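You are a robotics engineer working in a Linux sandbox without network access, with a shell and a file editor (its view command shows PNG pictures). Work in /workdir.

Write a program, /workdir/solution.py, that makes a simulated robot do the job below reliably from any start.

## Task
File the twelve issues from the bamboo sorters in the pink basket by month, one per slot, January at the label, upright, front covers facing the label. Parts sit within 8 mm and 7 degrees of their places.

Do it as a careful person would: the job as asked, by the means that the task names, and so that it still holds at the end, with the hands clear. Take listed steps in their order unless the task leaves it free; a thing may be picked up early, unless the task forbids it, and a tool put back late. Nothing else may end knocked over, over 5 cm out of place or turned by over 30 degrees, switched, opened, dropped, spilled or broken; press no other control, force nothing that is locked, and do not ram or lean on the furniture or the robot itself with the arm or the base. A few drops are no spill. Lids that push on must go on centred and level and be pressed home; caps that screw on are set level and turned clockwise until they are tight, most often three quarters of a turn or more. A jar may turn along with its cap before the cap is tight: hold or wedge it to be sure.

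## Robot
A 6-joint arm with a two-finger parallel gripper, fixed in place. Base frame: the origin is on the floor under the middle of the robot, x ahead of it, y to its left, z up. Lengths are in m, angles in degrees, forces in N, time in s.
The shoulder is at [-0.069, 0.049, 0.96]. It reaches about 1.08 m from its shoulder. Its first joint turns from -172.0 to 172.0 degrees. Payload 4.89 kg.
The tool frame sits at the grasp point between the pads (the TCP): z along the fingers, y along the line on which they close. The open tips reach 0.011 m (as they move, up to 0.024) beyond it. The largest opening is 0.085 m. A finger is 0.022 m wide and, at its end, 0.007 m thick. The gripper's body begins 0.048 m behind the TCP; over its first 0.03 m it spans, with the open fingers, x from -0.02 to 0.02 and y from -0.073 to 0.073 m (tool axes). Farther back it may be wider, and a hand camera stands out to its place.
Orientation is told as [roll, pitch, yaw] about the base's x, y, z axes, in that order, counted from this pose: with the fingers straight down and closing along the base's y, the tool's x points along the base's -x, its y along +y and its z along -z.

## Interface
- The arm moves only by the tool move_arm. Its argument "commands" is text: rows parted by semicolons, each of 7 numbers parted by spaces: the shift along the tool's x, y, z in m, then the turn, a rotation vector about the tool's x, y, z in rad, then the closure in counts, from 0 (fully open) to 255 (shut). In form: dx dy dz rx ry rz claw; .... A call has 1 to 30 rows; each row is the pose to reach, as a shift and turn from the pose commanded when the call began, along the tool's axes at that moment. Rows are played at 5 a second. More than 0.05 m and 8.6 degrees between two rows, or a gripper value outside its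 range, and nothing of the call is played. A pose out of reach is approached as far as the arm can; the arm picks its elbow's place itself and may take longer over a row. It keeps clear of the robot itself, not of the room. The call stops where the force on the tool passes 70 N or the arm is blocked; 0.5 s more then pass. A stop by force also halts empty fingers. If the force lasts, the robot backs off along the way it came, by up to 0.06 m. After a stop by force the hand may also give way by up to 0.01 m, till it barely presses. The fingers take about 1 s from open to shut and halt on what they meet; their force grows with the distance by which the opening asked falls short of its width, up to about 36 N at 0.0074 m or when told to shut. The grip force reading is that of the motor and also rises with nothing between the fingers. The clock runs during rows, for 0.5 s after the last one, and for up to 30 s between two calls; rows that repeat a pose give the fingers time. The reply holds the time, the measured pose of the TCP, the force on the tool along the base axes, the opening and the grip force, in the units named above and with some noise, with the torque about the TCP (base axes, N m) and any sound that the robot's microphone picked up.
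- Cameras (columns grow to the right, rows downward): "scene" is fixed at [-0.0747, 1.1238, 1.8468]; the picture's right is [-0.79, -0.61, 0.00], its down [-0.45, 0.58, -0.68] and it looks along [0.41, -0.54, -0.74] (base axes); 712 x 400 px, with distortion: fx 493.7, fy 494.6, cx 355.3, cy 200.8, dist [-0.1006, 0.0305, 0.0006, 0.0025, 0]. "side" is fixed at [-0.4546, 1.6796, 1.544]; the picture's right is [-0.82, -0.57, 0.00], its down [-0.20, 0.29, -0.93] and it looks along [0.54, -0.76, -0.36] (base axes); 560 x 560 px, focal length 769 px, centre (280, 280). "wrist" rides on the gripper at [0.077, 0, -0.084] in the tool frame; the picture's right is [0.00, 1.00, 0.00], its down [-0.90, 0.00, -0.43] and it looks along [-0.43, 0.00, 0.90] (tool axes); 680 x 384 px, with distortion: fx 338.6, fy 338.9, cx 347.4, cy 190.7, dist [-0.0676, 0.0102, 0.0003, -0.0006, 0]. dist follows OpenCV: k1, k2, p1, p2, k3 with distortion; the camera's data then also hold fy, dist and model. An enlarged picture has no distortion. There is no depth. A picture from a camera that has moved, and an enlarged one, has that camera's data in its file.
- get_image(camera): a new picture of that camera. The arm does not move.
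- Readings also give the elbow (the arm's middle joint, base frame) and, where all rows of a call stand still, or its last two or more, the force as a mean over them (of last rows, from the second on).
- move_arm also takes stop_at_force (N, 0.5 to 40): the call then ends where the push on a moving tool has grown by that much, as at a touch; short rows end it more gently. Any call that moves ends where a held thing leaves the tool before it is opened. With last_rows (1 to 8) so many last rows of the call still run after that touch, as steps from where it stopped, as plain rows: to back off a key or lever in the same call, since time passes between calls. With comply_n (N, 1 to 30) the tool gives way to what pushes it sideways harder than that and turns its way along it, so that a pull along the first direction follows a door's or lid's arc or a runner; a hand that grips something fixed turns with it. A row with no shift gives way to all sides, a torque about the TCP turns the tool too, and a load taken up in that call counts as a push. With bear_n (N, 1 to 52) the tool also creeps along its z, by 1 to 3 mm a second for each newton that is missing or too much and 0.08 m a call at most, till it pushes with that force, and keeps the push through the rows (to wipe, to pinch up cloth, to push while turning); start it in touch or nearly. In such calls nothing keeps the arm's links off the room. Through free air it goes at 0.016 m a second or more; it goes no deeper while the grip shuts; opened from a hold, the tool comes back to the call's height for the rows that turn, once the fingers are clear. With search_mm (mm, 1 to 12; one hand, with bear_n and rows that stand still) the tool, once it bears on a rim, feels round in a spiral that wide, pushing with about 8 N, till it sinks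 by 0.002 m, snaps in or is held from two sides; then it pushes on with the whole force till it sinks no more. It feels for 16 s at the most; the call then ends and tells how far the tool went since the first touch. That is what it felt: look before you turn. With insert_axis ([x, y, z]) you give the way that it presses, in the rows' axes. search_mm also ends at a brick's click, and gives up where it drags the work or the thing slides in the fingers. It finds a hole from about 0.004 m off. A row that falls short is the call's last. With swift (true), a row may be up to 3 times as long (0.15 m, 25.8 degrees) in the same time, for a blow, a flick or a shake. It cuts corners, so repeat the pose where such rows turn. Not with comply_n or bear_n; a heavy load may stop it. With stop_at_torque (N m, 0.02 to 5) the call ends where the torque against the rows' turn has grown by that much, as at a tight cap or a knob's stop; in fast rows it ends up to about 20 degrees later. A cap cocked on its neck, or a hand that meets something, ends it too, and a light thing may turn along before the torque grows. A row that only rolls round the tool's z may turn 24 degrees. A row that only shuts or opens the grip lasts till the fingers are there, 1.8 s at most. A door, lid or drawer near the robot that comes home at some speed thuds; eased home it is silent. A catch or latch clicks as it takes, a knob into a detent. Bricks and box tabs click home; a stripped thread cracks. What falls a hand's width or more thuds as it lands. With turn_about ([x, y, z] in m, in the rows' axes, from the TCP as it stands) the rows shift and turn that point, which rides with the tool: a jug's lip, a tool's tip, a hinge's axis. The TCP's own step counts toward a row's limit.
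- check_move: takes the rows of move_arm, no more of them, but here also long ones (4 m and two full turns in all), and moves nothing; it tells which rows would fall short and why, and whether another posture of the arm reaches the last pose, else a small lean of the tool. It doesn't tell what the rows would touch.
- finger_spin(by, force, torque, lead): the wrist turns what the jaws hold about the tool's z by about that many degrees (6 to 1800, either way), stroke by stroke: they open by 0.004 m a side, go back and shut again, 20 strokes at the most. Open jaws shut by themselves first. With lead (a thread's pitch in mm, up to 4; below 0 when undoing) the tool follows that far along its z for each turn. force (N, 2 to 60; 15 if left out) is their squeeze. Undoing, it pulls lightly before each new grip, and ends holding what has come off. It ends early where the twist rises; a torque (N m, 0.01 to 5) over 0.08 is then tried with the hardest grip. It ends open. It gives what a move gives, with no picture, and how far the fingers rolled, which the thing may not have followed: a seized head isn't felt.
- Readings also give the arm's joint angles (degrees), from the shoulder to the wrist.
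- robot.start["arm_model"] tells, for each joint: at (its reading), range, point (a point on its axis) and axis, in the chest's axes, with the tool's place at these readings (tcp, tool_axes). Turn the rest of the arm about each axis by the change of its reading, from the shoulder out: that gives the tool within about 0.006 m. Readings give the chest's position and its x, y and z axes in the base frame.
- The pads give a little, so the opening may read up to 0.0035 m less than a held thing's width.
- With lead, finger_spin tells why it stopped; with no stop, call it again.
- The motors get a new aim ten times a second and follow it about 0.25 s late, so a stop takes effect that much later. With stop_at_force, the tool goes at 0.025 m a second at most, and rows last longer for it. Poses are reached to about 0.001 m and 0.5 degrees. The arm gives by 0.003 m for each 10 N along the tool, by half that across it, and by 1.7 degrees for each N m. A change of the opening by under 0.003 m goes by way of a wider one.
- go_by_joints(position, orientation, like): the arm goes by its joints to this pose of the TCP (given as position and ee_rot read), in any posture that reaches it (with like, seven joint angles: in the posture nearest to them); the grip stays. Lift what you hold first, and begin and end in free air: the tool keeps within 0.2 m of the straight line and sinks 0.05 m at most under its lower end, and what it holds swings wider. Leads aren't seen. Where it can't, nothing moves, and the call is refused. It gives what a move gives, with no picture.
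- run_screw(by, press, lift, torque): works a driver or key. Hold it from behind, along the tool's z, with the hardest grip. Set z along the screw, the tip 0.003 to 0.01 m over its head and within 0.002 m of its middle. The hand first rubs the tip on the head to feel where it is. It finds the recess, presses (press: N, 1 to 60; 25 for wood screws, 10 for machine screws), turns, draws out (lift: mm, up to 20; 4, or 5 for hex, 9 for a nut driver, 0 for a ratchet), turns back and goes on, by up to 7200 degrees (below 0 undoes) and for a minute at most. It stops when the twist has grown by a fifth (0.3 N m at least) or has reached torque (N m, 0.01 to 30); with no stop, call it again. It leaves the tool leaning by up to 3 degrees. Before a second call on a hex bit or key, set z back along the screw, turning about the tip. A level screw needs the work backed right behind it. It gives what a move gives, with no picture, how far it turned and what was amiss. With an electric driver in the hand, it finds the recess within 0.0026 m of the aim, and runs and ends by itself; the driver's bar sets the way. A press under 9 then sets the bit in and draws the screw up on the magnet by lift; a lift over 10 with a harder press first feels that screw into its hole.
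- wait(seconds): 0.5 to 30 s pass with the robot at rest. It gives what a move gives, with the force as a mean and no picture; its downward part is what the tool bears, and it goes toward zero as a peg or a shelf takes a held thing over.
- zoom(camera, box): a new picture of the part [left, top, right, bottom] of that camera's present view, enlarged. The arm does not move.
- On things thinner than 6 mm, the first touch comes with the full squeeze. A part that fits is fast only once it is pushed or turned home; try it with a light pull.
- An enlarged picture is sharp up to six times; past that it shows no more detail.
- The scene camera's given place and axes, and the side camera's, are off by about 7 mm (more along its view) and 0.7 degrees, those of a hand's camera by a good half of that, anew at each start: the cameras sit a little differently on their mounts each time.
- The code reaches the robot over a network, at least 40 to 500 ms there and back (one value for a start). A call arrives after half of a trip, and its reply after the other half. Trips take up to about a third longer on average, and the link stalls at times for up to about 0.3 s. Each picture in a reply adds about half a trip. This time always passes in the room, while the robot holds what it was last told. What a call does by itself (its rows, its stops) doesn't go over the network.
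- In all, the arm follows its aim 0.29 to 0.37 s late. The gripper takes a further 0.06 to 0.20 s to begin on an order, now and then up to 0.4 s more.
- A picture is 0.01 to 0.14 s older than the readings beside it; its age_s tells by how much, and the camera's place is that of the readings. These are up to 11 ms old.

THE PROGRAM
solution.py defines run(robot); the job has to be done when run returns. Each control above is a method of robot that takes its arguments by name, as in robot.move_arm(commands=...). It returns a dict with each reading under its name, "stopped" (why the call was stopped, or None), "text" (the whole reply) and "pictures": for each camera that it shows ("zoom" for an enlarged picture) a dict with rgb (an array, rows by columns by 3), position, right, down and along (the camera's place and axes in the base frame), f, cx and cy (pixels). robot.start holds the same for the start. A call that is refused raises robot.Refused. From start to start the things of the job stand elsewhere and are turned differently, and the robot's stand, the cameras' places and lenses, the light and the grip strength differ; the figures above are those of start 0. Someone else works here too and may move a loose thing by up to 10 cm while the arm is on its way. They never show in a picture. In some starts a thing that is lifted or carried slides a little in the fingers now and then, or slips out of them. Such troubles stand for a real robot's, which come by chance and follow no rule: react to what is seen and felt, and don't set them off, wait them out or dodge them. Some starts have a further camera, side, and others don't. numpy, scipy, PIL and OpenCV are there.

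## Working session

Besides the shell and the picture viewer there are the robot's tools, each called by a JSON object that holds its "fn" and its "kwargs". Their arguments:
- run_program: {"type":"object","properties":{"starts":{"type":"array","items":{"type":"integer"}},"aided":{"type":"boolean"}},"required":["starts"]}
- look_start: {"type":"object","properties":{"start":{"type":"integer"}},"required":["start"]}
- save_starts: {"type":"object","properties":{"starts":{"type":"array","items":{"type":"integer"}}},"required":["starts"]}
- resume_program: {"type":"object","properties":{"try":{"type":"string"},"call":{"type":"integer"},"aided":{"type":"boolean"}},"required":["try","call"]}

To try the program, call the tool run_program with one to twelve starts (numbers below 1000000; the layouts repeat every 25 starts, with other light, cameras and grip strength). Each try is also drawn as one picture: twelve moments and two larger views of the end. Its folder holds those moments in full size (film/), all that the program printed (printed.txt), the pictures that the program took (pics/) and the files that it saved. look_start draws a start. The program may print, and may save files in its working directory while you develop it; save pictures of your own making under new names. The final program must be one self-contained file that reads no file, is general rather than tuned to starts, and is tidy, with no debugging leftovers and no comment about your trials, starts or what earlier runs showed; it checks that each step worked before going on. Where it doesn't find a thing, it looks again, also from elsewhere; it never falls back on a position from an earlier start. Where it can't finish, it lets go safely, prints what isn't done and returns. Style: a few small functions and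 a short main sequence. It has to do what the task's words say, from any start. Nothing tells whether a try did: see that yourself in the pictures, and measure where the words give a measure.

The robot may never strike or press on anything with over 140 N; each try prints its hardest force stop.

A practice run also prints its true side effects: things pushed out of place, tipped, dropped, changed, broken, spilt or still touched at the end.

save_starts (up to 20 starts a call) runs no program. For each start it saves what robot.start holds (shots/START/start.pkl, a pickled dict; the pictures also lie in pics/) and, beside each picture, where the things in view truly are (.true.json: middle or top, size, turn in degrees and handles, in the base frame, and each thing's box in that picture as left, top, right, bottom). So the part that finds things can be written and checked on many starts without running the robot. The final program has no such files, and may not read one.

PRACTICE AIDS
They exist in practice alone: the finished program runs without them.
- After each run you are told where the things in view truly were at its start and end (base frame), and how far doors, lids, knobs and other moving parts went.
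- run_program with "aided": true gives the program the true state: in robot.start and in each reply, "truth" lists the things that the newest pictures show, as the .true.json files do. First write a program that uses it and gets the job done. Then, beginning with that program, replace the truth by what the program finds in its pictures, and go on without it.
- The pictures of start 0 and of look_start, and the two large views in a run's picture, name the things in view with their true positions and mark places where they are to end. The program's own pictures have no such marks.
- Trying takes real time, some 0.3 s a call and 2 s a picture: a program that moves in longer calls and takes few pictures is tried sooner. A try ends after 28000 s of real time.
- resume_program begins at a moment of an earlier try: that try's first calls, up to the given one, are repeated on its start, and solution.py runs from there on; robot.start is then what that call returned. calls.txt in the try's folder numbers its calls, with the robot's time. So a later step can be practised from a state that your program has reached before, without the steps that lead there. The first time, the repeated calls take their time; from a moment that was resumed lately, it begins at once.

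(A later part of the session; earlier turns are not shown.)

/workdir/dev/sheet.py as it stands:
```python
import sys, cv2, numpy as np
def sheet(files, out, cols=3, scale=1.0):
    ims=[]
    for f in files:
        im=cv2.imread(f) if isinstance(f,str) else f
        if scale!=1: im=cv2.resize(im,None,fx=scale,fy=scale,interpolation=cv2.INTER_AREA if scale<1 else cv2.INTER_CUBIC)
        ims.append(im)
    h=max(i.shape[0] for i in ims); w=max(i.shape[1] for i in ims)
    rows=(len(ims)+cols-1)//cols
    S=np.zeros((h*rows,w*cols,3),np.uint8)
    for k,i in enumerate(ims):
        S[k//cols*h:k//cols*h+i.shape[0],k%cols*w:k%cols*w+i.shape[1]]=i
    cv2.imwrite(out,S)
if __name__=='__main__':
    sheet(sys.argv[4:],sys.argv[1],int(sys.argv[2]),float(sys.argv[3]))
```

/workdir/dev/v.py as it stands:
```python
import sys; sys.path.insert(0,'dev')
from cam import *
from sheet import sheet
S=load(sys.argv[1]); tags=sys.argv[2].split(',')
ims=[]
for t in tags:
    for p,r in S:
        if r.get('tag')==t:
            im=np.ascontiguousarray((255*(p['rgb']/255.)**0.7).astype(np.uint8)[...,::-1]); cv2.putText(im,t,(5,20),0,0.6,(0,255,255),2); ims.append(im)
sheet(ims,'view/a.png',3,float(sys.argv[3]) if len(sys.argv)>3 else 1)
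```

{"fn": "run_program", "kwargs": {"starts": [9,27,30,29,26,7], "aided": true}}

```text
start 9: the program ran to its end; ended at 8508 s after 2896 calls; force stops 0; side effects: issue feb was dropped, not set down; issue mar was dropped, not set down; issue aug was dropped, not set down; picture: runs/010_start9/film.png
truly, at the start (base frame, m): slotted basket middle [0.61, 0.499, 0.769], turned -47.0 degrees; monthly issue middle [0.349, 0.615, 0.87], turned -45.0 degrees; monthly issue middle [0.375, 0.637, 0.87], turned -45.0 degrees; monthly issue middle [0.399, 0.661, 0.87], turned 135.0 degrees; monthly issue middle [0.421, 0.687, 0.87], turned 135.0 degrees; monthly issue middle [0.449, 0.707, 0.87], turned -45.0 degrees; monthly issue middle [0.471, 0.733, 0.87], turned -45.0 degrees; monthly issue middle [0.733, 0.236, 0.87], turned -49.0 degrees; monthly issue middle [0.759, 0.258, 0.87], turned -49.0 degrees; monthly issue middle [0.788, 0.275, 0.87], turned 131.0 degrees; monthly issue middle [0.814, 0.298, 0.87], turned -49.0 degrees; monthly issue middle [0.84, 0.32, 0.87], turned -49.0 degrees; monthly issue middle [0.864, 0.344, 0.87], turned -49.0 degrees
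truly, at the end (base frame, m): slotted basket middle [0.61, 0.498, 0.769], turned -47.0 degrees; monthly issue middle [0.573, 0.455, 0.818], turned -46.0 degrees; monthly issue middle [0.381, 0.644, 0.869], turned -45.0 degrees; monthly issue middle [0.677, 0.564, 0.866], turned -47.0 degrees; monthly issue middle [0.428, 0.693, 0.869], turned 135.0 degrees; monthly issue middle [0.449, 0.706, 0.869], turned -45.0 degrees; monthly issue middle [0.478, 0.732, 0.869], turned -46.0 degrees; monthly issue middle [0.575, 0.45, 0.814], turned -46.0 degrees; monthly issue middle [0.753, 0.265, 0.87], turned -49.0 degrees; monthly issue middle [0.782, 0.27, 0.869], turned 131.0 degrees; monthly issue middle [0.695, 0.58, 0.867], turned -47.0 degrees; monthly issue middle [0.817, 0.298, 0.869], turned -49.0 degrees; monthly issue middle [0.817, 0.295, 0.913], turned -48.0 degrees
truly, parts that move: front half of issue eighteen turns from 0 (shut) to 178 (open) degrees: -0 at the start, -0 to -0 on the way, -0 at the end; parcel scale tare button slides from 0 (shut) to 2 (open) mm: -0 at the start, -0 to -0 on the way, -0 at the end
Not filed: January, February, March, April, May, June, July, August, September, October

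start 27: the program ran to its end; ended at 1168 s after 469 calls; force stops 0; side effects: none; picture: runs/010_start27/film.png
truly, at the start (base frame, m): slotted basket middle [0.54, 0.514, 0.769], turned -46.0 degrees; monthly issue middle [0.256, 0.636, 0.87], turned -50.0 degrees; monthly issue middle [0.284, 0.655, 0.87], turned -50.0 degrees; monthly issue middle [0.31, 0.677, 0.87], turned 130.0 degrees; monthly issue middle [0.334, 0.702, 0.87], turned 130.0 degrees; monthly issue middle [0.363, 0.719, 0.87], turned -50.0 degrees; monthly issue middle [0.387, 0.743, 0.87], turned -50.0 degrees; monthly issue middle [0.674, 0.219, 0.87], turned -43.0 degrees; monthly issue middle [0.697, 0.244, 0.87], turned -43.0 degrees; monthly issue middle [0.724, 0.265, 0.87], turned 137.0 degrees; monthly issue middle [0.747, 0.29, 0.87], turned -43.0 degrees; monthly issue middle [0.77, 0.315, 0.87], turned -43.0 degrees; monthly issue middle [0.791, 0.342, 0.87], turned -43.0 degrees; bamboo sorter middle [0.731, 0.277, 0.757], turned -43.0 degrees
truly, at the end (base frame, m): slotted basket middle [0.54, 0.514, 0.769], turned -46.0 degrees; monthly issue middle [0.549, 0.524, 0.867], turned -46.0 degrees; monthly issue middle [0.477, 0.449, 0.866], turned -46.0 degrees; monthly issue middle [0.612, 0.581, 0.866], turned -46.0 degrees; monthly issue middle [0.505, 0.475, 0.866], turned -46.0 degrees; monthly issue middle [0.581, 0.552, 0.866], turned -46.0 degrees; monthly issue middle [0.519, 0.496, 0.866], turned -46.0 degrees; monthly issue middle [0.596, 0.567, 0.867], turned -46.0 degrees; monthly issue middle [0.462, 0.434, 0.866], turned -46.0 degrees; monthly issue middle [0.533, 0.511, 0.866], turned -46.0 degrees; monthly issue middle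 [0.625, 0.597, 0.866], turned -46.0 degrees; monthly issue middle [0.488, 0.457, 0.866], turned -46.0 degrees; monthly issue middle [0.568, 0.535, 0.867], turned -46.0 degrees
truly, parts that move: parcel scale tare button slides from 0 (shut) to 2 (open) mm: -0 at the start, -0 to -0 on the way, -0 at the end; front half of issue eighteen turns from 0 (shut) to 178 (open) degrees: -0 at the start, -0 to -0 on the way, -0 at the end
All twelve are filed.

start 30: the program ran to its end; ended at 863 s after 326 calls; force stops 0; side effects: none; picture: runs/010_start30/film.png
truly, at the start (base frame, m): slotted basket middle [0.443, 0.552, 0.769], turned -50.0 degrees; monthly issue middle [0.162, 0.66, 0.87], turned -42.0 degrees; monthly issue middle [0.187, 0.683, 0.87], turned -42.0 degrees; monthly issue middle [0.21, 0.708, 0.87], turned 138.0 degrees; monthly issue middle [0.231, 0.735, 0.87], turned 138.0 degrees; monthly issue middle [0.258, 0.756, 0.87], turned -42.0 degrees; monthly issue middle [0.279, 0.783, 0.87], turned -42.0 degrees; monthly issue middle [0.589, 0.231, 0.87], turned -40.0 degrees; monthly issue middle [0.611, 0.258, 0.87], turned -40.0 degrees; monthly issue middle [0.637, 0.28, 0.87], turned 140.0 degrees; monthly issue middle [0.659, 0.306, 0.87], turned -40.0 degrees; monthly issue middle [0.681, 0.332, 0.87], turned -40.0 degrees; monthly issue middle [0.701, 0.36, 0.87], turned -40.0 degrees; bamboo sorter middle [0.224, 0.723, 0.757], turned -42.0 degrees
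truly, at the end (base frame, m): slotted basket middle [0.443, 0.552, 0.769], turned -50.0 degrees; monthly issue middle [0.451, 0.563, 0.867], turned -50.0 degrees; monthly issue middle [0.371, 0.495, 0.867], turned -50.0 degrees; monthly issue middle [0.516, 0.617, 0.867], turned -50.0 degrees; monthly issue middle [0.403, 0.522, 0.867], turned -50.0 degrees; monthly issue middle [0.486, 0.587, 0.866], turned -50.0 degrees; monthly issue middle [0.417, 0.533, 0.866], turned -50.0 degrees; monthly issue middle [0.501, 0.602, 0.867], turned -50.0 degrees; monthly issue middle [0.358, 0.479, 0.866], turned -50.0 degrees; monthly issue middle [0.437, 0.548, 0.866], turned -50.0 degrees; monthly issue middle [0.533, 0.63, 0.866], turned -50.0 degrees; monthly issue middle [0.391, 0.504, 0.866], turned -50.0 degrees; monthly issue middle [0.472, 0.57, 0.867], turned -50.0 degrees
truly, parts that move: parcel scale tare button slides from 0 (shut) to 2 (open) mm: -0 at the start, -0 to -0 on the way, -0 at the end; front half of issue eighteen turns from 0 (shut) to 178 (open) degrees: -0 at the start, -0 to -0 on the way, -0 at the end
All twelve are filed.

start 29: the program ran to its end; ended at 846 s after 305 calls; force stops 0; side effects: none; picture: runs/010_start29/film.png
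truly, at the start (base frame, m): slotted basket middle [0.664, 0.527, 0.769], turned -46.0 degrees; monthly issue middle [0.349, 0.615, 0.87], turned -45.0 degrees; monthly issue middle [0.375, 0.637, 0.87], turned -45.0 degrees; monthly issue middle [0.399, 0.661, 0.87], turned 135.0 degrees; monthly issue middle [0.421, 0.687, 0.87], turned 135.0 degrees; monthly issue middle [0.45, 0.706, 0.87], turned -45.0 degrees; monthly issue middle [0.472, 0.733, 0.87], turned -45.0 degrees; monthly issue middle [0.761, 0.209, 0.87], turned -35.0 degrees; monthly issue middle [0.781, 0.237, 0.87], turned -35.0 degrees; monthly issue middle [0.805, 0.261, 0.87], turned 145.0 degrees; monthly issue middle [0.825, 0.289, 0.87], turned -35.0 degrees; monthly issue middle [0.844, 0.317, 0.87], turned -35.0 degrees; monthly issue middle [0.861, 0.347, 0.87], turned -35.0 degrees; bamboo sorter middle [0.414, 0.675, 0.757], turned -45.0 degrees
truly, at the end (base frame, m): slotted basket middle [0.663, 0.523, 0.769], turned -46.0 degrees; monthly issue middle [0.673, 0.532, 0.866], turned -46.0 degrees; monthly issue middle [0.594, 0.462, 0.867], turned -47.0 degrees; monthly issue middle [0.73, 0.592, 0.867], turned -46.0 degrees; monthly issue middle [0.625, 0.49, 0.867], turned -47.0 degrees; monthly issue middle [0.702, 0.558, 0.866], turned -46.0 degrees; monthly issue middle [0.641, 0.505, 0.866], turned -46.0 degrees; monthly issue middle [0.718, 0.576, 0.866], turned -46.0 degrees; monthly issue middle [0.578, 0.444, 0.866], turned -47.0 degrees; monthly issue middle [0.656, 0.519, 0.867], turned -46.0 degrees; monthly issue middle [0.75, 0.604, 0.866], turned -46.0 degrees; monthly issue middle [0.611, 0.475, 0.867], turned -46.0 degrees; monthly issue middle [0.687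, 0.546, 0.867], turned -46.0 degrees
truly, parts that move: parcel scale tare button slides from 0 (shut) to 2 (open) mm: -0 at the start, -0 to -0 on the way, -0 at the end; front half of issue eighteen turns from 0 (shut) to 178 (open) degrees: -0 at the start, -0 to -0 on the way, -0 at the end
All twelve are filed.

start 26: the program ran to its end; ended at 978 s after 352 calls; force stops 0; side effects: none; picture: runs/010_start26/film.png
truly, at the start (base frame, m): slotted basket middle [0.598, 0.541, 0.769], turned -48.0 degrees; monthly issue middle [0.312, 0.653, 0.87], turned -40.0 degrees; monthly issue middle [0.337, 0.677, 0.87], turned -40.0 degrees; monthly issue middle [0.358, 0.703, 0.87], turned 140.0 degrees; monthly issue middle [0.378, 0.731, 0.87], turned 140.0 degrees; monthly issue middle [0.405, 0.753, 0.87], turned -40.0 degrees; monthly issue middle [0.424, 0.781, 0.87], turned -40.0 degrees; monthly issue middle [0.72, 0.252, 0.87], turned -36.0 degrees; monthly issue middle [0.74, 0.279, 0.87], turned -36.0 degrees; monthly issue middle [0.764, 0.303, 0.87], turned 144.0 degrees; monthly issue middle [0.784, 0.331, 0.87], turned -36.0 degrees; monthly issue middle [0.804, 0.359, 0.87], turned -36.0 degrees; monthly issue middle [0.821, 0.388, 0.87], turned -36.0 degrees
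truly, at the end (base frame, m): slotted basket middle [0.592, 0.536, 0.769], turned -48.0 degrees; monthly issue middle [0.603, 0.544, 0.867], turned -48.0 degrees; monthly issue middle [0.524, 0.476, 0.866], turned -48.0 degrees; monthly issue middle [0.663, 0.603, 0.867], turned -48.0 degrees; monthly issue middle [0.556, 0.503, 0.866], turned -48.0 degrees; monthly issue middle [0.632, 0.574, 0.867], turned -48.0 degrees; monthly issue middle [0.571, 0.516, 0.867], turned -48.0 degrees; monthly issue middle [0.647, 0.585, 0.866], turned -48.0 degrees; monthly issue middle [0.509, 0.459, 0.867], turned -48.0 degrees; monthly issue middle [0.585, 0.532, 0.867], turned -48.0 degrees; monthly issue middle [0.681, 0.615, 0.867], turned -48.0 degrees; monthly issue middle [0.539, 0.491, 0.866], turned -48.0 degrees; monthly issue middle [0.617, 0.56, 0.866], turned -48.0 degrees
truly, parts that move: front half of issue eighteen turns from 0 (shut) to 178 (open) degrees: -0 at the start, -0 to -0 on the way, -0 at the end; parcel scale tare button slides from 0 (shut) to 2 (open) mm: -0 at the start, -0 to -0 on the way, -0 at the end
All twelve are filed.

start 7: the program ran to its end; ended at 722 s after 280 calls; force stops 0; side effects: none; picture: runs/010_start7/film.png
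truly, at the start (base frame, m): slotted basket middle [0.483, 0.512, 0.769], turned -44.0 degrees; monthly issue middle [0.201, 0.622, 0.87], turned -49.0 degrees; monthly issue middle [0.229, 0.642, 0.87], turned -49.0 degrees; monthly issue middle [0.254, 0.664, 0.87], turned 131.0 degrees; monthly issue middle [0.278, 0.689, 0.87], turned 131.0 degrees; monthly issue middle [0.308, 0.706, 0.87], turned -49.0 degrees; monthly issue middle [0.332, 0.731, 0.87], turned -49.0 degrees; monthly issue middle [0.58, 0.239, 0.87], turned -44.0 degrees; monthly issue middle [0.604, 0.263, 0.87], turned -44.0 degrees; monthly issue middle [0.632, 0.284, 0.87], turned 136.0 degrees; monthly issue middle [0.655, 0.308, 0.87], turned -44.0 degrees; monthly issue middle [0.679, 0.332, 0.87], turned -44.0 degrees; monthly issue middle [0.701, 0.359, 0.87], turned -44.0 degrees; bamboo sorter middle [0.27, 0.678, 0.757], turned -49.0 degrees
truly, at the end (base frame, m): slotted basket middle [0.483, 0.512, 0.769], turned -44.0 degrees; monthly issue middle [0.492, 0.522, 0.867], turned -44.0 degrees; monthly issue middle [0.42, 0.446, 0.867], turned -44.0 degrees; monthly issue middle [0.552, 0.582, 0.866], turned -44.0 degrees; monthly issue middle [0.449, 0.476, 0.867], turned -44.0 degrees; monthly issue middle [0.521, 0.552, 0.867], turned -44.0 degrees; monthly issue middle [0.463, 0.492, 0.866], turned -44.0 degrees; monthly issue middle [0.538, 0.565, 0.867], turned -44.0 degrees; monthly issue middle [0.405, 0.427, 0.866], turned -44.0 degrees; monthly issue middle [0.478, 0.507, 0.866], turned -44.0 degrees; monthly issue middle [0.565, 0.598, 0.867], turned -44.0 degrees; monthly issue middle [0.436, 0.461, 0.866], turned -44.0 degrees; monthly issue middle [0.507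, 0.538, 0.866], turned -44.0 degrees
truly, parts that move: parcel scale tare button slides from 0 (shut) to 2 (open) mm: -0 at the start, -0 to -0 on the way, -0 at the end; front half of issue eighteen turns from 0 (shut) to 178 (open) degrees: -0 at the start, -0 to -0 on the way, -0 at the end
All twelve are filed.
```

```bash
cd /workdir; grep -v "^   read" runs/010_start9/log.txt | cut -c1-230 | head -60
```

```text
calibrated 285 err u 0.9 v 0.9 yaw -0.2 [-5.3 -2.3  4.9  9.7  7.7  2.6]
label near True
month 12 t64 f 0.82 | vs centre u 4.7 v 0.9 yaw -0.7 z 0.870
   basket 38 [109, 110] err u -6.9 v -1.8 yaw -0.2
   STOP 41 103.7 lower put_in_slot stopped in row 6: the force on the tool changed by as much as was asked; th [0.6868, 0.5702, 1.0112] [0.7, 1.9, -2.3] 0.0052
month 12 t111 f 0.74 IN u 2.7 v 0.0 yaw -0.5 ok | vs centre u -1.1 v 0.6 yaw -0.7 z 0.867
month 11 t118 b 0.90 | vs centre u -1.8 v 0.6 yaw -0.2 z 0.870
   STOP 55 133.5 pick_up g stopped in row 11: the held thing left the tool; the commanded pose is now  [0.3978, 0.6593, 1.1643] [0.5, 0.1, -1.2] 0.0
   PICK FAILED 55 [0.398 0.659 1.164] 0.0
month 11 t144 b 0.80 | vs centre u 2.2 v -0.3 yaw 0.3 z 0.869
   basket 70 [102, 101] err u 1.1 v -1.5 yaw -0.1
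month 11 t193 f 0.81 IN u 5.1 v 0.0 yaw -0.5 ok | vs centre u 3.7 v -0.1 yaw -0.6 z 0.867
month 10 t200 f 0.85 | vs centre u 4.7 v -0.0 yaw -0.7 z 0.870
   basket 90 [102, 103] err u 1.1 v -1.2 yaw -0.1
   STOP 92 228.0 lower put_in_slot stopped in row 5: the held thing left the tool; the commanded pose is now t [0.6297, 0.5195, 1.2555] [-0.8, -1.3, 0.9] 0.0
   NOTE 92 ['heard: thud']
   PUT FAILED 92 [0.661 0.547 0.988] 0.0
MISSING 10
month 9 t362 f 0.81 | vs centre u -1.5 v 0.6 yaw -0.6 z 0.870
   STOP 137 370.3 pick_up g stopped in row 2: the force on the tool changed by as much as was asked; th [0.4482, 0.706, 1.0252] [0.6, 0.7, 0.6] 0.0187
   PICK FAILED 137 [0.448 0.706 1.025] 0.0187
month 9 t376 f 0.79 | vs centre u -2.1 v 0.6 yaw -0.6 z 0.870
   STOP 144 386.3 pick_up g stopped in row 1: the force on the tool changed by as much as was asked; th [0.4473, 0.7061, 1.025] [0.2, 1.0, 1.1] 0.0194
   PICK FAILED 144 [0.447 0.706 1.025] 0.0194
month 9 t392 f 0.77 | vs centre u -1.7 v 1.0 yaw -0.1 z 0.870
   STOP 150 400.4 pick_up g stopped in row 2: the force on the tool changed by as much as was asked; th [0.4466, 0.7058, 1.0303] [-0.1, -0.3, 1.2] 0.0197
   PICK FAILED 150 [0.447 0.706 1.03 ] 0.0197
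month 9 t406 f 0.77 | vs centre u -1.8 v 0.2 yaw -0.6 z 0.870
   STOP 157 415.9 pick_up g stopped in row 1: the force on the tool changed by as much as was asked; th [0.4488, 0.7046, 1.0253] [0.1, -0.4, 1.7] 0.0191
   PICK FAILED 157 [0.449 0.705 1.025] 0.0191
month 9 t421 f 0.80 | vs centre u -2.1 v 0.6 yaw -0.6 z 0.870
   STOP 164 430.8 pick_up g stopped in row 2: the force on the tool changed by as much as was asked; th [0.448, 0.7054, 1.025] [0.4, 0.2, 1.9] 0.0195
   PICK FAILED 164 [0.448 0.705 1.025] 0.0195
month 9 t436 f 0.79 | vs centre u -1.9 v 0.9 yaw -0.6 z 0.870
   STOP 170 445.9 pick_up g stopped in row 2: the force on the tool changed by as much as was asked; th [0.4462, 0.7058, 1.0306] [0.0, 0.1, 1.4] 0.0194
   PICK FAILED 170 [0.446 0.706 1.031] 0.0194
month 9 t451 f 0.80 | vs centre u -1.4 v 0.9 yaw -0.6 z 0.870
   STOP 176 460.2 pick_up g stopped in row 2: the force on the tool changed by as much as was asked; th [0.4495, 0.7058, 1.0252] [-0.1, -0.1, -0.3] 0.0191
   PICK FAILED 176 [0.45  0.706 1.025] 0.0191
month 8 t466 f 0.78 | vs centre u 4.7 v -0.9 yaw -1.1 z 0.870
   basket 188 [100, 99] err u 1.2 v -1.0 yaw -0.3
   STOP 191 502.0 lower put_in_slot stopped in row 4: the force on the tool changed by as much as was asked; th [0.6291, 0.5172, 1.0601] [1.5, 1.3, 0.3] 0.0077
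   NOTE 192 ['out of reach, approached as far as the arm can: row 8 (row 8: joint 3 at its end (1 is at the shoulder); short by 0.011 m and 0.0 degrees)']
   basket 195 [83, 84] err u 0.9 v -0.3 yaw -0.2
   STOP 198 522.8 lower put_in_slot stopped in row 4: the force on the tool changed by as much as was asked; th [0.6335, 0.5211, 1.0616] [2.1, 2.1, 0.4] 0.0078
   NOTE 199 ['out of reach, approached as far as the arm can: row 11 (row 11: joint 3 at its end (1 is at the shoulder); short by 0.011 m and 0.0 degrees)']
   basket 202 [84, 83] err u 2.3 v -0.9 yaw -0.2
   STOP 205 544.5 lower put_in_slot stopped in row 4: the force on the tool changed by as much as was asked; th [0.6283, 0.5139, 1.0604] [2.5, 1.7, -0.3] 0.0079
   NOTE 206 ['out of reach, approached as far as the arm can: row 6 (row 6: joint 3 at its end (1 is at the shoulder); short by 0.008 m and 0.0 degrees)']
   PUT FAILED 206 [0.64  0.525 1.055] 0.0049
   STOP 208 555.6 lower file_issue stopped in row 6: the force on the tool changed by as much as was asked; th [0.8299, 0.3434, 1.0607] [-2.8, -4.4, -0.3] 0.0053
   NOTE 210 ['heard: thud']
month 8 t603 f 0.76 | vs centre u -4.4 v -0.0 yaw -0.7 z 0.869
   STOP 230 610.1 pick_up g stopped in row 2: the force on the tool changed by as much as was asked; th [0.841, 0.2454, 1.0309] [1.2, 0.5, 1.4] 0.0191
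   PICK FAILED 230 [0.841 0.245 1.031] 0.0191
month 8 t615 f 0.70 | vs centre u -4.4 v -0.7 yaw -0.7 z 0.869
   STOP 236 622.9 pick_up g stopped in row 2: the force on the tool changed by as much as was asked; th [0.8398, 0.2487, 1.0303] [-0.1, 0.3, -0.3] 0.0191
   PICK FAILED 236 [0.84  0.249 1.03 ] 0.0191
month 8 t628 f 0.76 | vs centre u -4.8 v -0.5 yaw -0.7 z 0.869
   STOP 242 636.9 pick_up g stopped in row 2: the force on the tool changed by as much as was asked; th [0.8401, 0.2479, 1.0308] [-0.2, 0.4, 2.0] 0.0189
```

```bash
cd /workdir; grep -v "^   read\|^END" runs/010_start27/log.txt | cut -c1-200
```

```text
calibrated 340 err u 1.1 v 0.1 yaw 0.3 [-2.7 -1.9 -0.9 -5.6  5.3  0.1]
label near True
month 12 t63 f 0.82 | vs centre u 4.2 v -0.4 yaw 0.3 z 0.870
   basket 38 [150, 149] err u -0.9 v -0.4 yaw 0.3
   STOP 41 104.4 lower put_in_slot stopped in row 6: the force on the tool changed by as much as was asked; th [0.6202, 0.5896, 1.0071] [-0.3, 0.5, -0.2] 0.0049
month 12 t112 f 0.79 IN u 1.4 v -1.0 yaw -0.5 ok | vs centre u 1.5 v -1.4 yaw -0.2 z 0.866
month 11 t121 b 0.85 | vs centre u -2.3 v -1.0 yaw 0.3 z 0.870
   basket 58 [108, 108] err u 0.3 v -0.4 yaw 0.3
month 11 t170 f 0.79 IN u 0.2 v 2.0 yaw -0.5 ok | vs centre u 0.9 v -0.9 yaw -0.2 z 0.866
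month 10 t179 f 0.84 | vs centre u 3.9 v -1.0 yaw 0.3 z 0.870
   basket 78 [107, 107] err u 0.1 v -0.3 yaw 0.3
month 10 t228 f 0.78 IN u 0.1 v 1.0 yaw 0.0 ok | vs centre u 0.9 v -0.6 yaw 0.3 z 0.866
month 9 t235 f 0.78 | vs centre u -1.8 v -1.2 yaw 0.3 z 0.870
   basket 98 [106, 106] err u 0.3 v -0.1 yaw 0.3
month 9 t282 f 0.81 IN u 0.5 v 1.0 yaw 0.0 ok | vs centre u 1.7 v -0.5 yaw 0.3 z 0.866
month 8 t290 f 0.80 | vs centre u 4.9 v -1.5 yaw -0.2 z 0.870
   STOP 115 305.3 pick_up g stopped in row 9: the held thing left the tool; the commanded pose is now t [0.7874, 0.3444, 1.1341] [-0.2, -0.4, -0.8] 0.0
   PICK FAILED 115 [0.787 0.344 1.134] 0.0
month 8 t316 f 0.76 | vs centre u 7.0 v -1.5 yaw -0.2 z 0.869
   basket 130 [102, 102] err u 0.1 v -0.4 yaw 0.2
month 8 t367 f 0.79 IN u 5.9 v 4.0 yaw 0.0 ok | vs centre u 3.5 v -0.2 yaw 0.2 z 0.867
month 7 t375 f 0.80 | vs centre u -2.6 v -0.4 yaw 0.3 z 0.870
   basket 150 [98, 98] err u 0.3 v -0.6 yaw 0.3
month 7 t422 f 0.84 IN u 6.0 v -1.0 yaw 0.0 ok | vs centre u 3.5 v -0.8 yaw 0.3 z 0.867
month 6 t430 b 0.87 | vs centre u 1.3 v -1.4 yaw 0.3 z 0.869
   basket 170 [92, 92] err u 0.2 v -0.5 yaw 0.3
   STOP 173 469.9 lower put_in_slot stopped in row 6: the force on the tool changed by as much as was asked; th [0.528, 0.5039, 1.0125] [-0.2, 1.5, 0.3] 0.0048
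month 6 t479 f 0.78 IN u 0.5 v -4.0 yaw 0.0 ok | vs centre u 0.8 v -1.1 yaw 0.3 z 0.866
month 5 t487 f 0.81 | vs centre u -1.7 v -0.4 yaw 0.3 z 0.870
   basket 190 [92, 92] err u 0.5 v -0.5 yaw 0.3
month 5 t533 f 0.80 IN u 5.5 v -2.0 yaw 0.0 ok | vs centre u 3.5 v -0.7 yaw 0.3 z 0.867
month 4 t541 b 0.85 | vs centre u -2.2 v -1.4 yaw 0.3 z 0.870
   STOP 207 557.1 pick_up g stopped in row 14: the held thing left the tool; the commanded pose is now  [0.3301, 0.6945, 1.229] [-0.8, -0.5, 0.4] 0.0005
   PICK FAILED 207 [0.33  0.694 1.229] 0.0005
month 4 t569 b 0.91 | vs centre u -3.8 v -1.0 yaw 0.3 z 0.869
   basket 222 [88, 88] err u 0.6 v -0.7 yaw 0.3
   STOP 224 597.5 lower put_in_slot stopped in row 4: the held thing left the tool; the commanded pose is now t [0.4994, 0.4748, 1.2724] [-0.4, -0.6, 0.0] 0.0001
   NOTE 224 ['heard: thud']
   PUT FAILED 224 [0.5   0.474 1.001] 0.0001
month 4 t610 f 0.85 IN u 8.6 v -6.6 yaw 0.0 OFF | vs centre u 5.6 v -0.2 yaw 0.3 z 0.866
   STOP 234 619.1 pick_up g stopped in row 1: the force on the tool changed by as much as was asked; th [0.5013, 0.4861, 1.0223] [0.3, 0.1, 0.6] 0.0191
   PICK FAILED 234 [0.501 0.486 1.022] 0.0191
month 4 t625 f 0.78 IN u 7.9 v -6.8 yaw 0.0 OFF | vs centre u 4.9 v -0.4 yaw 0.3 z 0.866
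   STOP 240 633.0 pick_up g stopped in row 2: the force on the tool changed by as much as was asked; th [0.5012, 0.488, 1.0281] [1.4, -0.7, 0.8] 0.0192
   PICK FAILED 240 [0.501 0.488 1.028] 0.0192
month 4 t639 f 0.81 IN u 7.6 v -6.3 yaw 0.0 OFF | vs centre u 4.6 v 0.2 yaw 0.3 z 0.866
   STOP 247 648.7 pick_up g stopped in row 1: the force on the tool changed by as much as was asked; th [0.5018, 0.4878, 1.0225] [1.0, 0.2, 0.7] 0.0197
   PICK FAILED 247 [0.502 0.488 1.022] 0.0197
month 4 t654 f 0.84 IN u 8.5 v -6.7 yaw 0.0 OFF | vs centre u 5.5 v -0.2 yaw 0.3 z 0.866
   STOP 254 664.2 pick_up g stopped in row 1: the force on the tool changed by as much as was asked; th [0.5029, 0.4877, 1.0223] [0.6, 0.3, 1.3] 0.0196
   PICK FAILED 254 [0.503 0.488 1.022] 0.0196
month 4 t670 f 0.86 IN u 8.1 v -6.4 yaw 0.0 OFF | vs centre u 5.1 v 0.0 yaw 0.3 z 0.866
   STOP 260 678.1 pick_up g stopped in row 2: the force on the tool changed by as much as was asked; th [0.5032, 0.4861, 1.0224] [-0.2, 0.7, 0.4] 0.0192
   PICK FAILED 260 [0.503 0.486 1.022] 0.0192
month 3 t684 f 0.70 | vs centre u 0.8 v -1.3 yaw -0.2 z 0.869
   STOP 269 696.0 pick_up g stopped in row 7: the held thing left the tool; the commanded pose is now t [0.7662, 0.3174, 1.1016] [-1.1, -0.8, 1.1] 0.0
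   PICK FAILED 269 [0.766 0.317 1.102] 0.0
month 3 t709 f 0.83 | vs centre u 5.4 v -1.6 yaw -0.2 z 0.869
   basket 284 [83, 83] err u 0.9 v -0.3 yaw 0.3
month 3 t758 f 0.82 IN u -0.6 v 4.0 yaw 0.0 ok | vs centre u 1.1 v -0.8 yaw 0.3 z 0.866
month 2 t766 f 0.80 | vs centre u -1.9 v -1.6 yaw 0.3 z 0.870
   basket 304 [80, 81] err u 0.5 v -0.5 yaw 0.3
month 2 t813 f 0.78 IN u 8.3 v 3.0 yaw 0.0 ok | vs centre u 4.8 v 0.1 yaw 0.3 z 0.866
month 1 t827 f 0.62 | vs centre u -0.4 v -0.1 yaw -1.7 z 0.869
   basket 327 [76, 76] err u 0.8 v -0.8 yaw 0.2
month 1 t876 f 0.84 IN u 7.1 v 3.0 yaw 0.0 ok | vs centre u 4.0 v -0.8 yaw 0.2 z 0.866
   basket 339 [46, 47] err u 0.3 v 0.8 yaw 0.2
month 4 t908 f 0.85 IN u 8.2 v -8.0 yaw 0.0 OFF | vs centre u 4.1 v -0.9 yaw 0.2 z 0.866
   STOP 354 918.7 pick_up g stopped in row 1: the force on the tool changed by as much as was asked; th [0.5009, 0.4878, 1.0219] [0.4, -0.7, 0.4] 0.0187
   PICK FAILED 354 [0.501 0.488 1.022] 0.0187
month 4 t924 f 0.82 IN u 8.6 v -8.2 yaw 0.0 OFF | vs centre u 4.5 v -1.1 yaw 0.2 z 0.866
   STOP 360 932.5 pick_up g stopped in row 2: the force on the tool changed by as much as was asked; th [0.5023, 0.4854, 1.0223] [0.1, 0.4, 1.9] 0.0196
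   PICK FAILED 360 [0.502 0.485 1.022] 0.0196
month 4 t938 f 0.80 IN u 8.7 v -8.5 yaw 0.0 OFF | vs centre u 4.7 v -1.4 yaw 0.2 z 0.866
   STOP 367 946.8 pick_up g stopped in row 1: the force on the tool changed by as much as was asked; th [0.5001, 0.4877, 1.0221] [-0.5, 0.6, 0.7] 0.0193
   PICK FAILED 367 [0.5   0.488 1.022] 0.0193
month 4 t952 f 0.79 IN u 9.0 v -8.2 yaw 0.0 OFF | vs centre u 4.9 v -1.1 yaw 0.2 z 0.866
   STOP 374 961.2 pick_up g stopped in row 1: the force on the tool changed by as much as was asked; th [0.504, 0.4878, 1.0223] [0.4, -0.4, 0.0] 0.0193
   PICK FAILED 374 [0.504 0.488 1.022] 0.0193
month 4 t967 f 0.84 IN u 8.7 v -8.0 yaw 0.0 OFF | vs centre u 4.7 v -0.9 yaw 0.2 z 0.866
   STOP 380 974.8 pick_up g stopped in row 2: the force on the tool changed by as much as was asked; th [0.501, 0.4863, 1.0275] [-0.2, -0.7, 0.7] 0.0196
   PICK FAILED 380 [0.501 0.486 1.028] 0.0196
month 4 t980 f 0.81 IN u 8.2 v -7.6 yaw 0.0 OFF | vs centre u 4.1 v -0.5 yaw 0.2 z 0.866
   STOP 386 988.0 pick_up g stopped in row 2: the force on the tool changed by as much as was asked; th [0.5004, 0.4865, 1.0275] [-0.1, -0.7, 3.1] 0.0193
   PICK FAILED 386 [0.5   0.486 1.028] 0.0193
month 4 t994 f 0.86 IN u 8.5 v -7.6 yaw 0.0 OFF | vs centre u 4.4 v -0.5 yaw 0.2 z 0.866
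   STOP 393 1003.0 pick_up g stopped in row 1: the force on the tool changed by as much as was asked; th [0.5014, 0.4877, 1.0223] [1.0, -0.3, 1.2] 0.0192
   PICK FAILED 393 [0.501 0.488 1.022] 0.0192
   basket 397 [47, 46] err u 0.7 v 0.5 yaw 0.2
month 4 t1031 f 0.80 IN u 7.9 v -8.0 yaw 0.0 OFF | vs centre u 4.2 v -1.1 yaw 0.2 z 0.866
   STOP 411 1039.5 pick_up g stopped in row 2: the force on the tool changed by as much as was asked; th [0.503, 0.486, 1.0221] [0.3, -0.3, 0.9] 0.0194
   PICK FAILED 411 [0.503 0.486 1.022] 0.0194
month 4 t1045 f 0.88 IN u 7.9 v -7.8 yaw 0.0 OFF | vs centre u 4.3 v -0.8 yaw 0.2 z 0.866
   STOP 417 1053.3 pick_up g stopped in row 2: the force on the tool changed by as much as was asked; th [0.5004, 0.4883, 1.0221] [-0.1, -0.3, 0.8] 0.0196
   PICK FAILED 417 [0.5   0.488 1.022] 0.0196
month 4 t1059 f 0.79 IN u 7.9 v -7.2 yaw 0.0 OFF | vs centre u 4.2 v -0.3 yaw 0.2 z 0.866
   STOP 423 1068.3 pick_up g stopped in row 2: the force on the tool changed by as much as was asked; th [0.5022, 0.4882, 1.0223] [-0.4, 0.6, 0.4] 0.0195
   PICK FAILED 423 [0.502 0.488 1.022] 0.0195
month 4 t1074 f 0.82 IN u 7.9 v -7.9 yaw 0.0 OFF | vs centre u 4.2 v -1.0 yaw 0.2 z 0.866
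   STOP 432 1087.5 pick_up g stopped in row 7: the held thing left the tool; the commanded pose is now t [0.4946, 0.4788, 1.0963] [-0.9, -0.2, 1.4] 0.0002
   PICK FAILED 432 [0.495 0.479 1.096] 0.0002
month 4 t1099 f 0.84 IN u 1.0 v -8.4 yaw 0.0 OFF | vs centre u 1.6 v -1.6 yaw 0.2 z 0.866
   basket 447 [85, 85] err u 0.6 v -0.6 yaw 0.3
   STOP 450 1134.3 lower put_in_slot stopped in row 6: the force on the tool changed by as much as was asked; th [0.5017, 0.4748, 1.0019] [0.3, -1.1, 0.4] 0.0047
month 4 t1142 f 0.87 IN u 0.6 v 3.0 yaw 0.0 ok | vs centre u 1.0 v -1.0 yaw 0.3 z 0.866
   basket 459 [47, 47] err u 0.8 v 0.5 yaw 0.1
```

View /workdir/runs/010_start9/film.png

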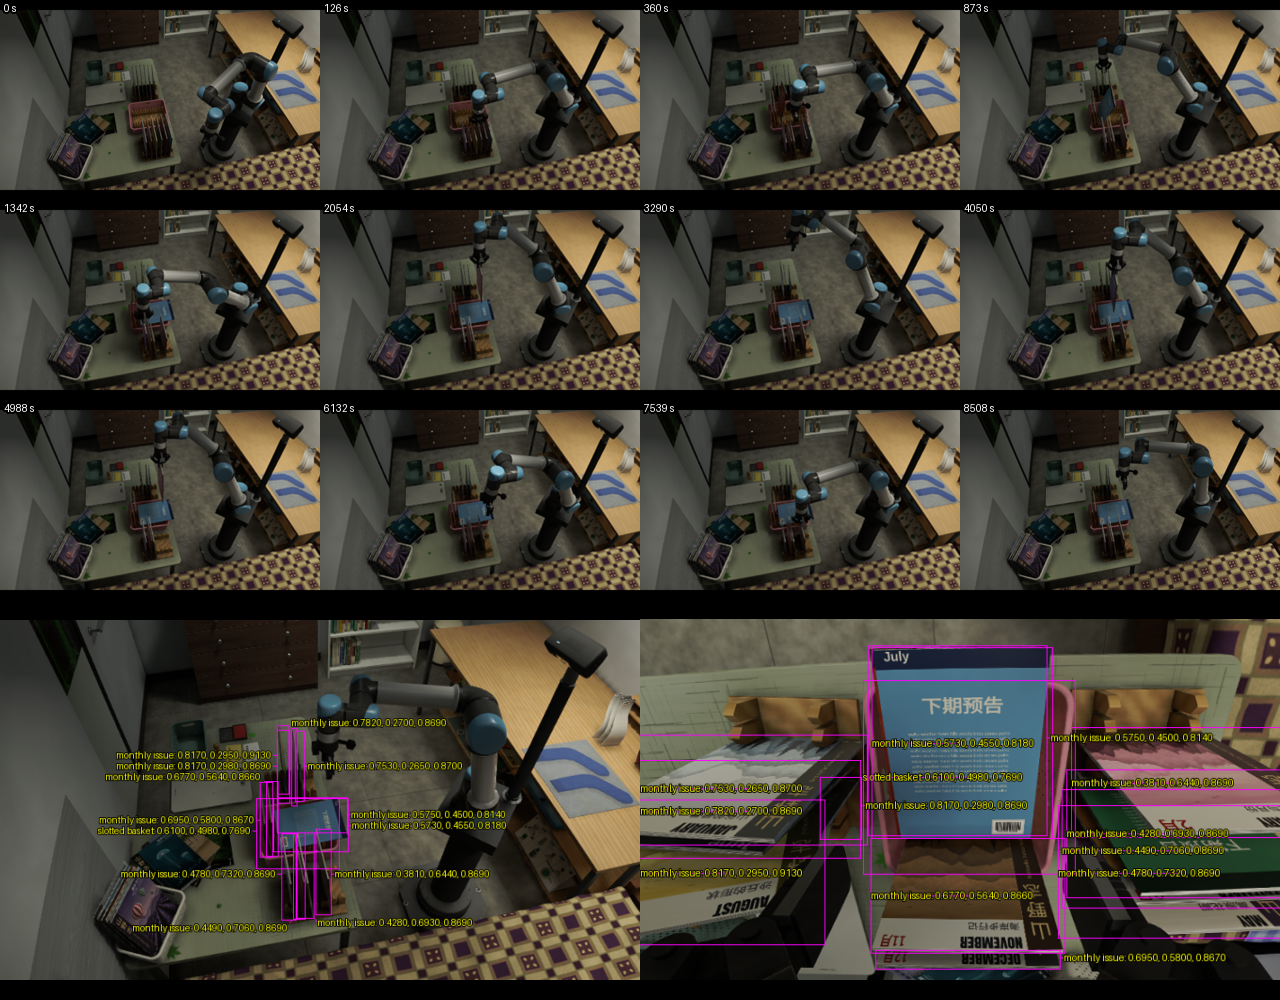

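```bash
cd /workdir; grep -n "read" runs/010_start9/log.txt | sed -n 6,30p | cut -c1-120; sed -n 133,138p runs/010_start9/calls.txt | cut -c1-400; python3 dev/v.py runs/010_start9 "96,99,102,105,134,141" 1; for s in 30 29 26 7; do echo == $s; grep "STOP\|FAIL\|NOTE\|FORCE\|OFF\|drawn" runs/010_start$s/log.txt | cut -c1-200 | uniq; done
```

```text
12:   read 50 0.125 11b:0.90 4b:0.87 5f:0.86 9f:0.85 2f:0.80 7f:0.75
16:   read 59 0.125 11b:0.88 5f:0.87 4b:0.84 9f:0.82 2f:0.79 7f:0.77
17:   read 62 0.085 4b:0.88 5f:0.81 11b:0.80 9f:0.73
20:   read 79 0.125 11f:0.81 12f:0.79
22:   read 82 0.125 1f:0.87 6b:0.87 10f:0.85
28:   read 96 0.125 12f:0.81 11f:0.80
29:   read 99 0.085 11f:0.78 12f:0.78
30:   read 102 0.22 11f:0.62
31:   read 105 0.22 5f:0.79 7f:0.78 2f:0.74 4b:0.73 9f:0.73
32:   read 108 0.22 1f:0.83 3f:0.82 8f:0.78 6b:0.76
33:   read 111 0.22 12f:0.76 11f:0.69
34:   read 114 0.22 5f:0.77 4b:0.77 9f:0.74 2f:0.72
35:   read 117 0.22 1f:0.86 3f:0.84 8f:0.82 6b:0.79
36:   read 120 0.22 
37:   read 123 0.22 7f:0.85 2f:0.80 4b:0.66 9f:0.61
38:   read 126 0.22 6b:0.66 1f:0.62
39:   read 129 0.22 
40:   read 132 0.22 
42:   read 135 0.125 4b:0.88 5f:0.84 9f:0.81
46:   read 141 0.125 4b:0.84 5f:0.83 9f:0.79
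50:   read 148 0.125 5f:0.85 4b:0.83 9f:0.77
54:   read 154 0.125 5f:0.84 4b:0.82 9f:0.77
58:   read 161 0.125 5f:0.85 4b:0.83 9f:0.80
62:   read 168 0.125 4b:0.87 9f:0.79 5f:0.78
66:   read 174 0.125 4b:0.88 9f:0.80 5f:0.78
133 359.7 s move_arm
134 361.6 s move_arm
135 361.6 s get_image
136 368.3 s move_arm
137 370.3 s move_arm
138 371.5 s move_arm
== 30
   STOP 41 102.8 lower put_in_slot stopped in row 6: the force on the tool changed by as much as was asked; th [0.525, 0.6221, 1.0038] [0.7, 1.2, -2.5] 0.0051
month 12 t111 f 0.72 IN u -0.1 v 6.0 yaw 0.0 OFF | vs centre u -1.4 v -1.9 yaw 0.1 z 0.866
month 11 t214 f 0.77 IN u -0.7 v -5.0 yaw -0.5 OFF | vs centre u -1.7 v -0.8 yaw -0.4 z 0.866
   STOP 195 527.6 lower put_in_slot stopped in row 6: the force on the tool changed by as much as was asked; th [0.4293, 0.5418, 1.0027] [-0.1, 1.4, 0.7] 0.0048
   STOP 215 582.4 lower put_in_slot stopped in row 6: the force on the tool changed by as much as was asked; th [0.415, 0.5279, 1.0039] [0.9, 1.5, 0.4] 0.0047
   STOP 255 692.1 lower put_in_slot stopped in row 6: the force on the tool changed by as much as was asked; th [0.381, 0.5016, 1.0033] [0.1, -0.1, 0.1] 0.0046
   STOP 269 723.4 pick_up g stopped in row 11: the held thing left the tool; the commanded pose is now  [0.1833, 0.6818, 1.1723] [-0.2, 0.4, -0.2] 0.0
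   PICK FAILED 269 [0.183 0.682 1.172] 0.0
== 29
   drawn 0.0623 wanted 0.0637
   drawn 0.0623 wanted 0.0623
   STOP 94 255.9 lower put_in_slot stopped in row 6: the force on the tool changed by as much as was asked; th [0.6677, 0.5324, 1.0132] [0.4, 0.2, 0.7] 0.0048
   FORCE 107 draw_basket [0.5545, 0.4183, 0.8213] [-6.0, -5.9, 0.7] [0.45, -0.22, 0.01]
   drawn 0.0013 wanted 0.0000
== 26
   drawn 0.0234 wanted 0.0242
   STOP 53 143.4 lower put_in_slot stopped in row 6: the force on the tool changed by as much as was asked; th [0.6603, 0.598, 1.0056] [1.1, -0.1, 0.9] 0.0046
   FORCE 66 draw_basket [0.4805, 0.4356, 0.8188] [-8.5, -6.5, 3.0] [0.36, -0.18, 0.06]
   drawn 0.0061 wanted 0.0000
   STOP 79 210.8 pick_up g stopped in row 9: the held thing left the tool; the commanded pose is now t [0.3544, 0.6997, 1.123] [-0.6, 0.3, -0.2] 0.0
   PICK FAILED 79 [0.354 0.7   1.123] 0.0
   drawn 0.0061 wanted 0.0000
   STOP 111 302.2 pick_up g stopped in row 8: the held thing left the tool; the commanded pose is now t [0.7211, 0.254, 1.1085] [-0.2, 0.4, -1.7] 0.0
   PICK FAILED 111 [0.721 0.254 1.108] 0.0
   drawn 0.0061 wanted 0.0000
   STOP 149 417.6 lower put_in_slot stopped in row 6: the force on the tool changed by as much as was asked; th [0.6255, 0.5677, 1.0067] [1.6, 0.9, 0.8] 0.0054
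   drawn 0.0061 wanted 0.0000
   STOP 183 508.4 pick_up g stopped in row 16: the held thing left the tool; the commanded pose is now  [0.3095, 0.6528, 1.257] [-0.3, 0.6, -1.9] 0.0002
   PICK FAILED 183 [0.31  0.653 1.257] 0.0002
   drawn 0.0061 wanted 0.0000
   STOP 315 887.6 pick_up g stopped in row 7: the held thing left the tool; the commanded pose is now t [0.7437, 0.2847, 1.0997] [0.7, -0.6, -1.7] 0.0
   PICK FAILED 315 [0.744 0.285 1.1  ] 0.0
   drawn 0.0061 wanted 0.0000
== 7
   STOP 41 105.4 lower put_in_slot stopped in row 6: the force on the tool changed by as much as was asked; th [0.5588, 0.5885, 1.0034] [0.8, 1.1, -1.4] 0.0048
```

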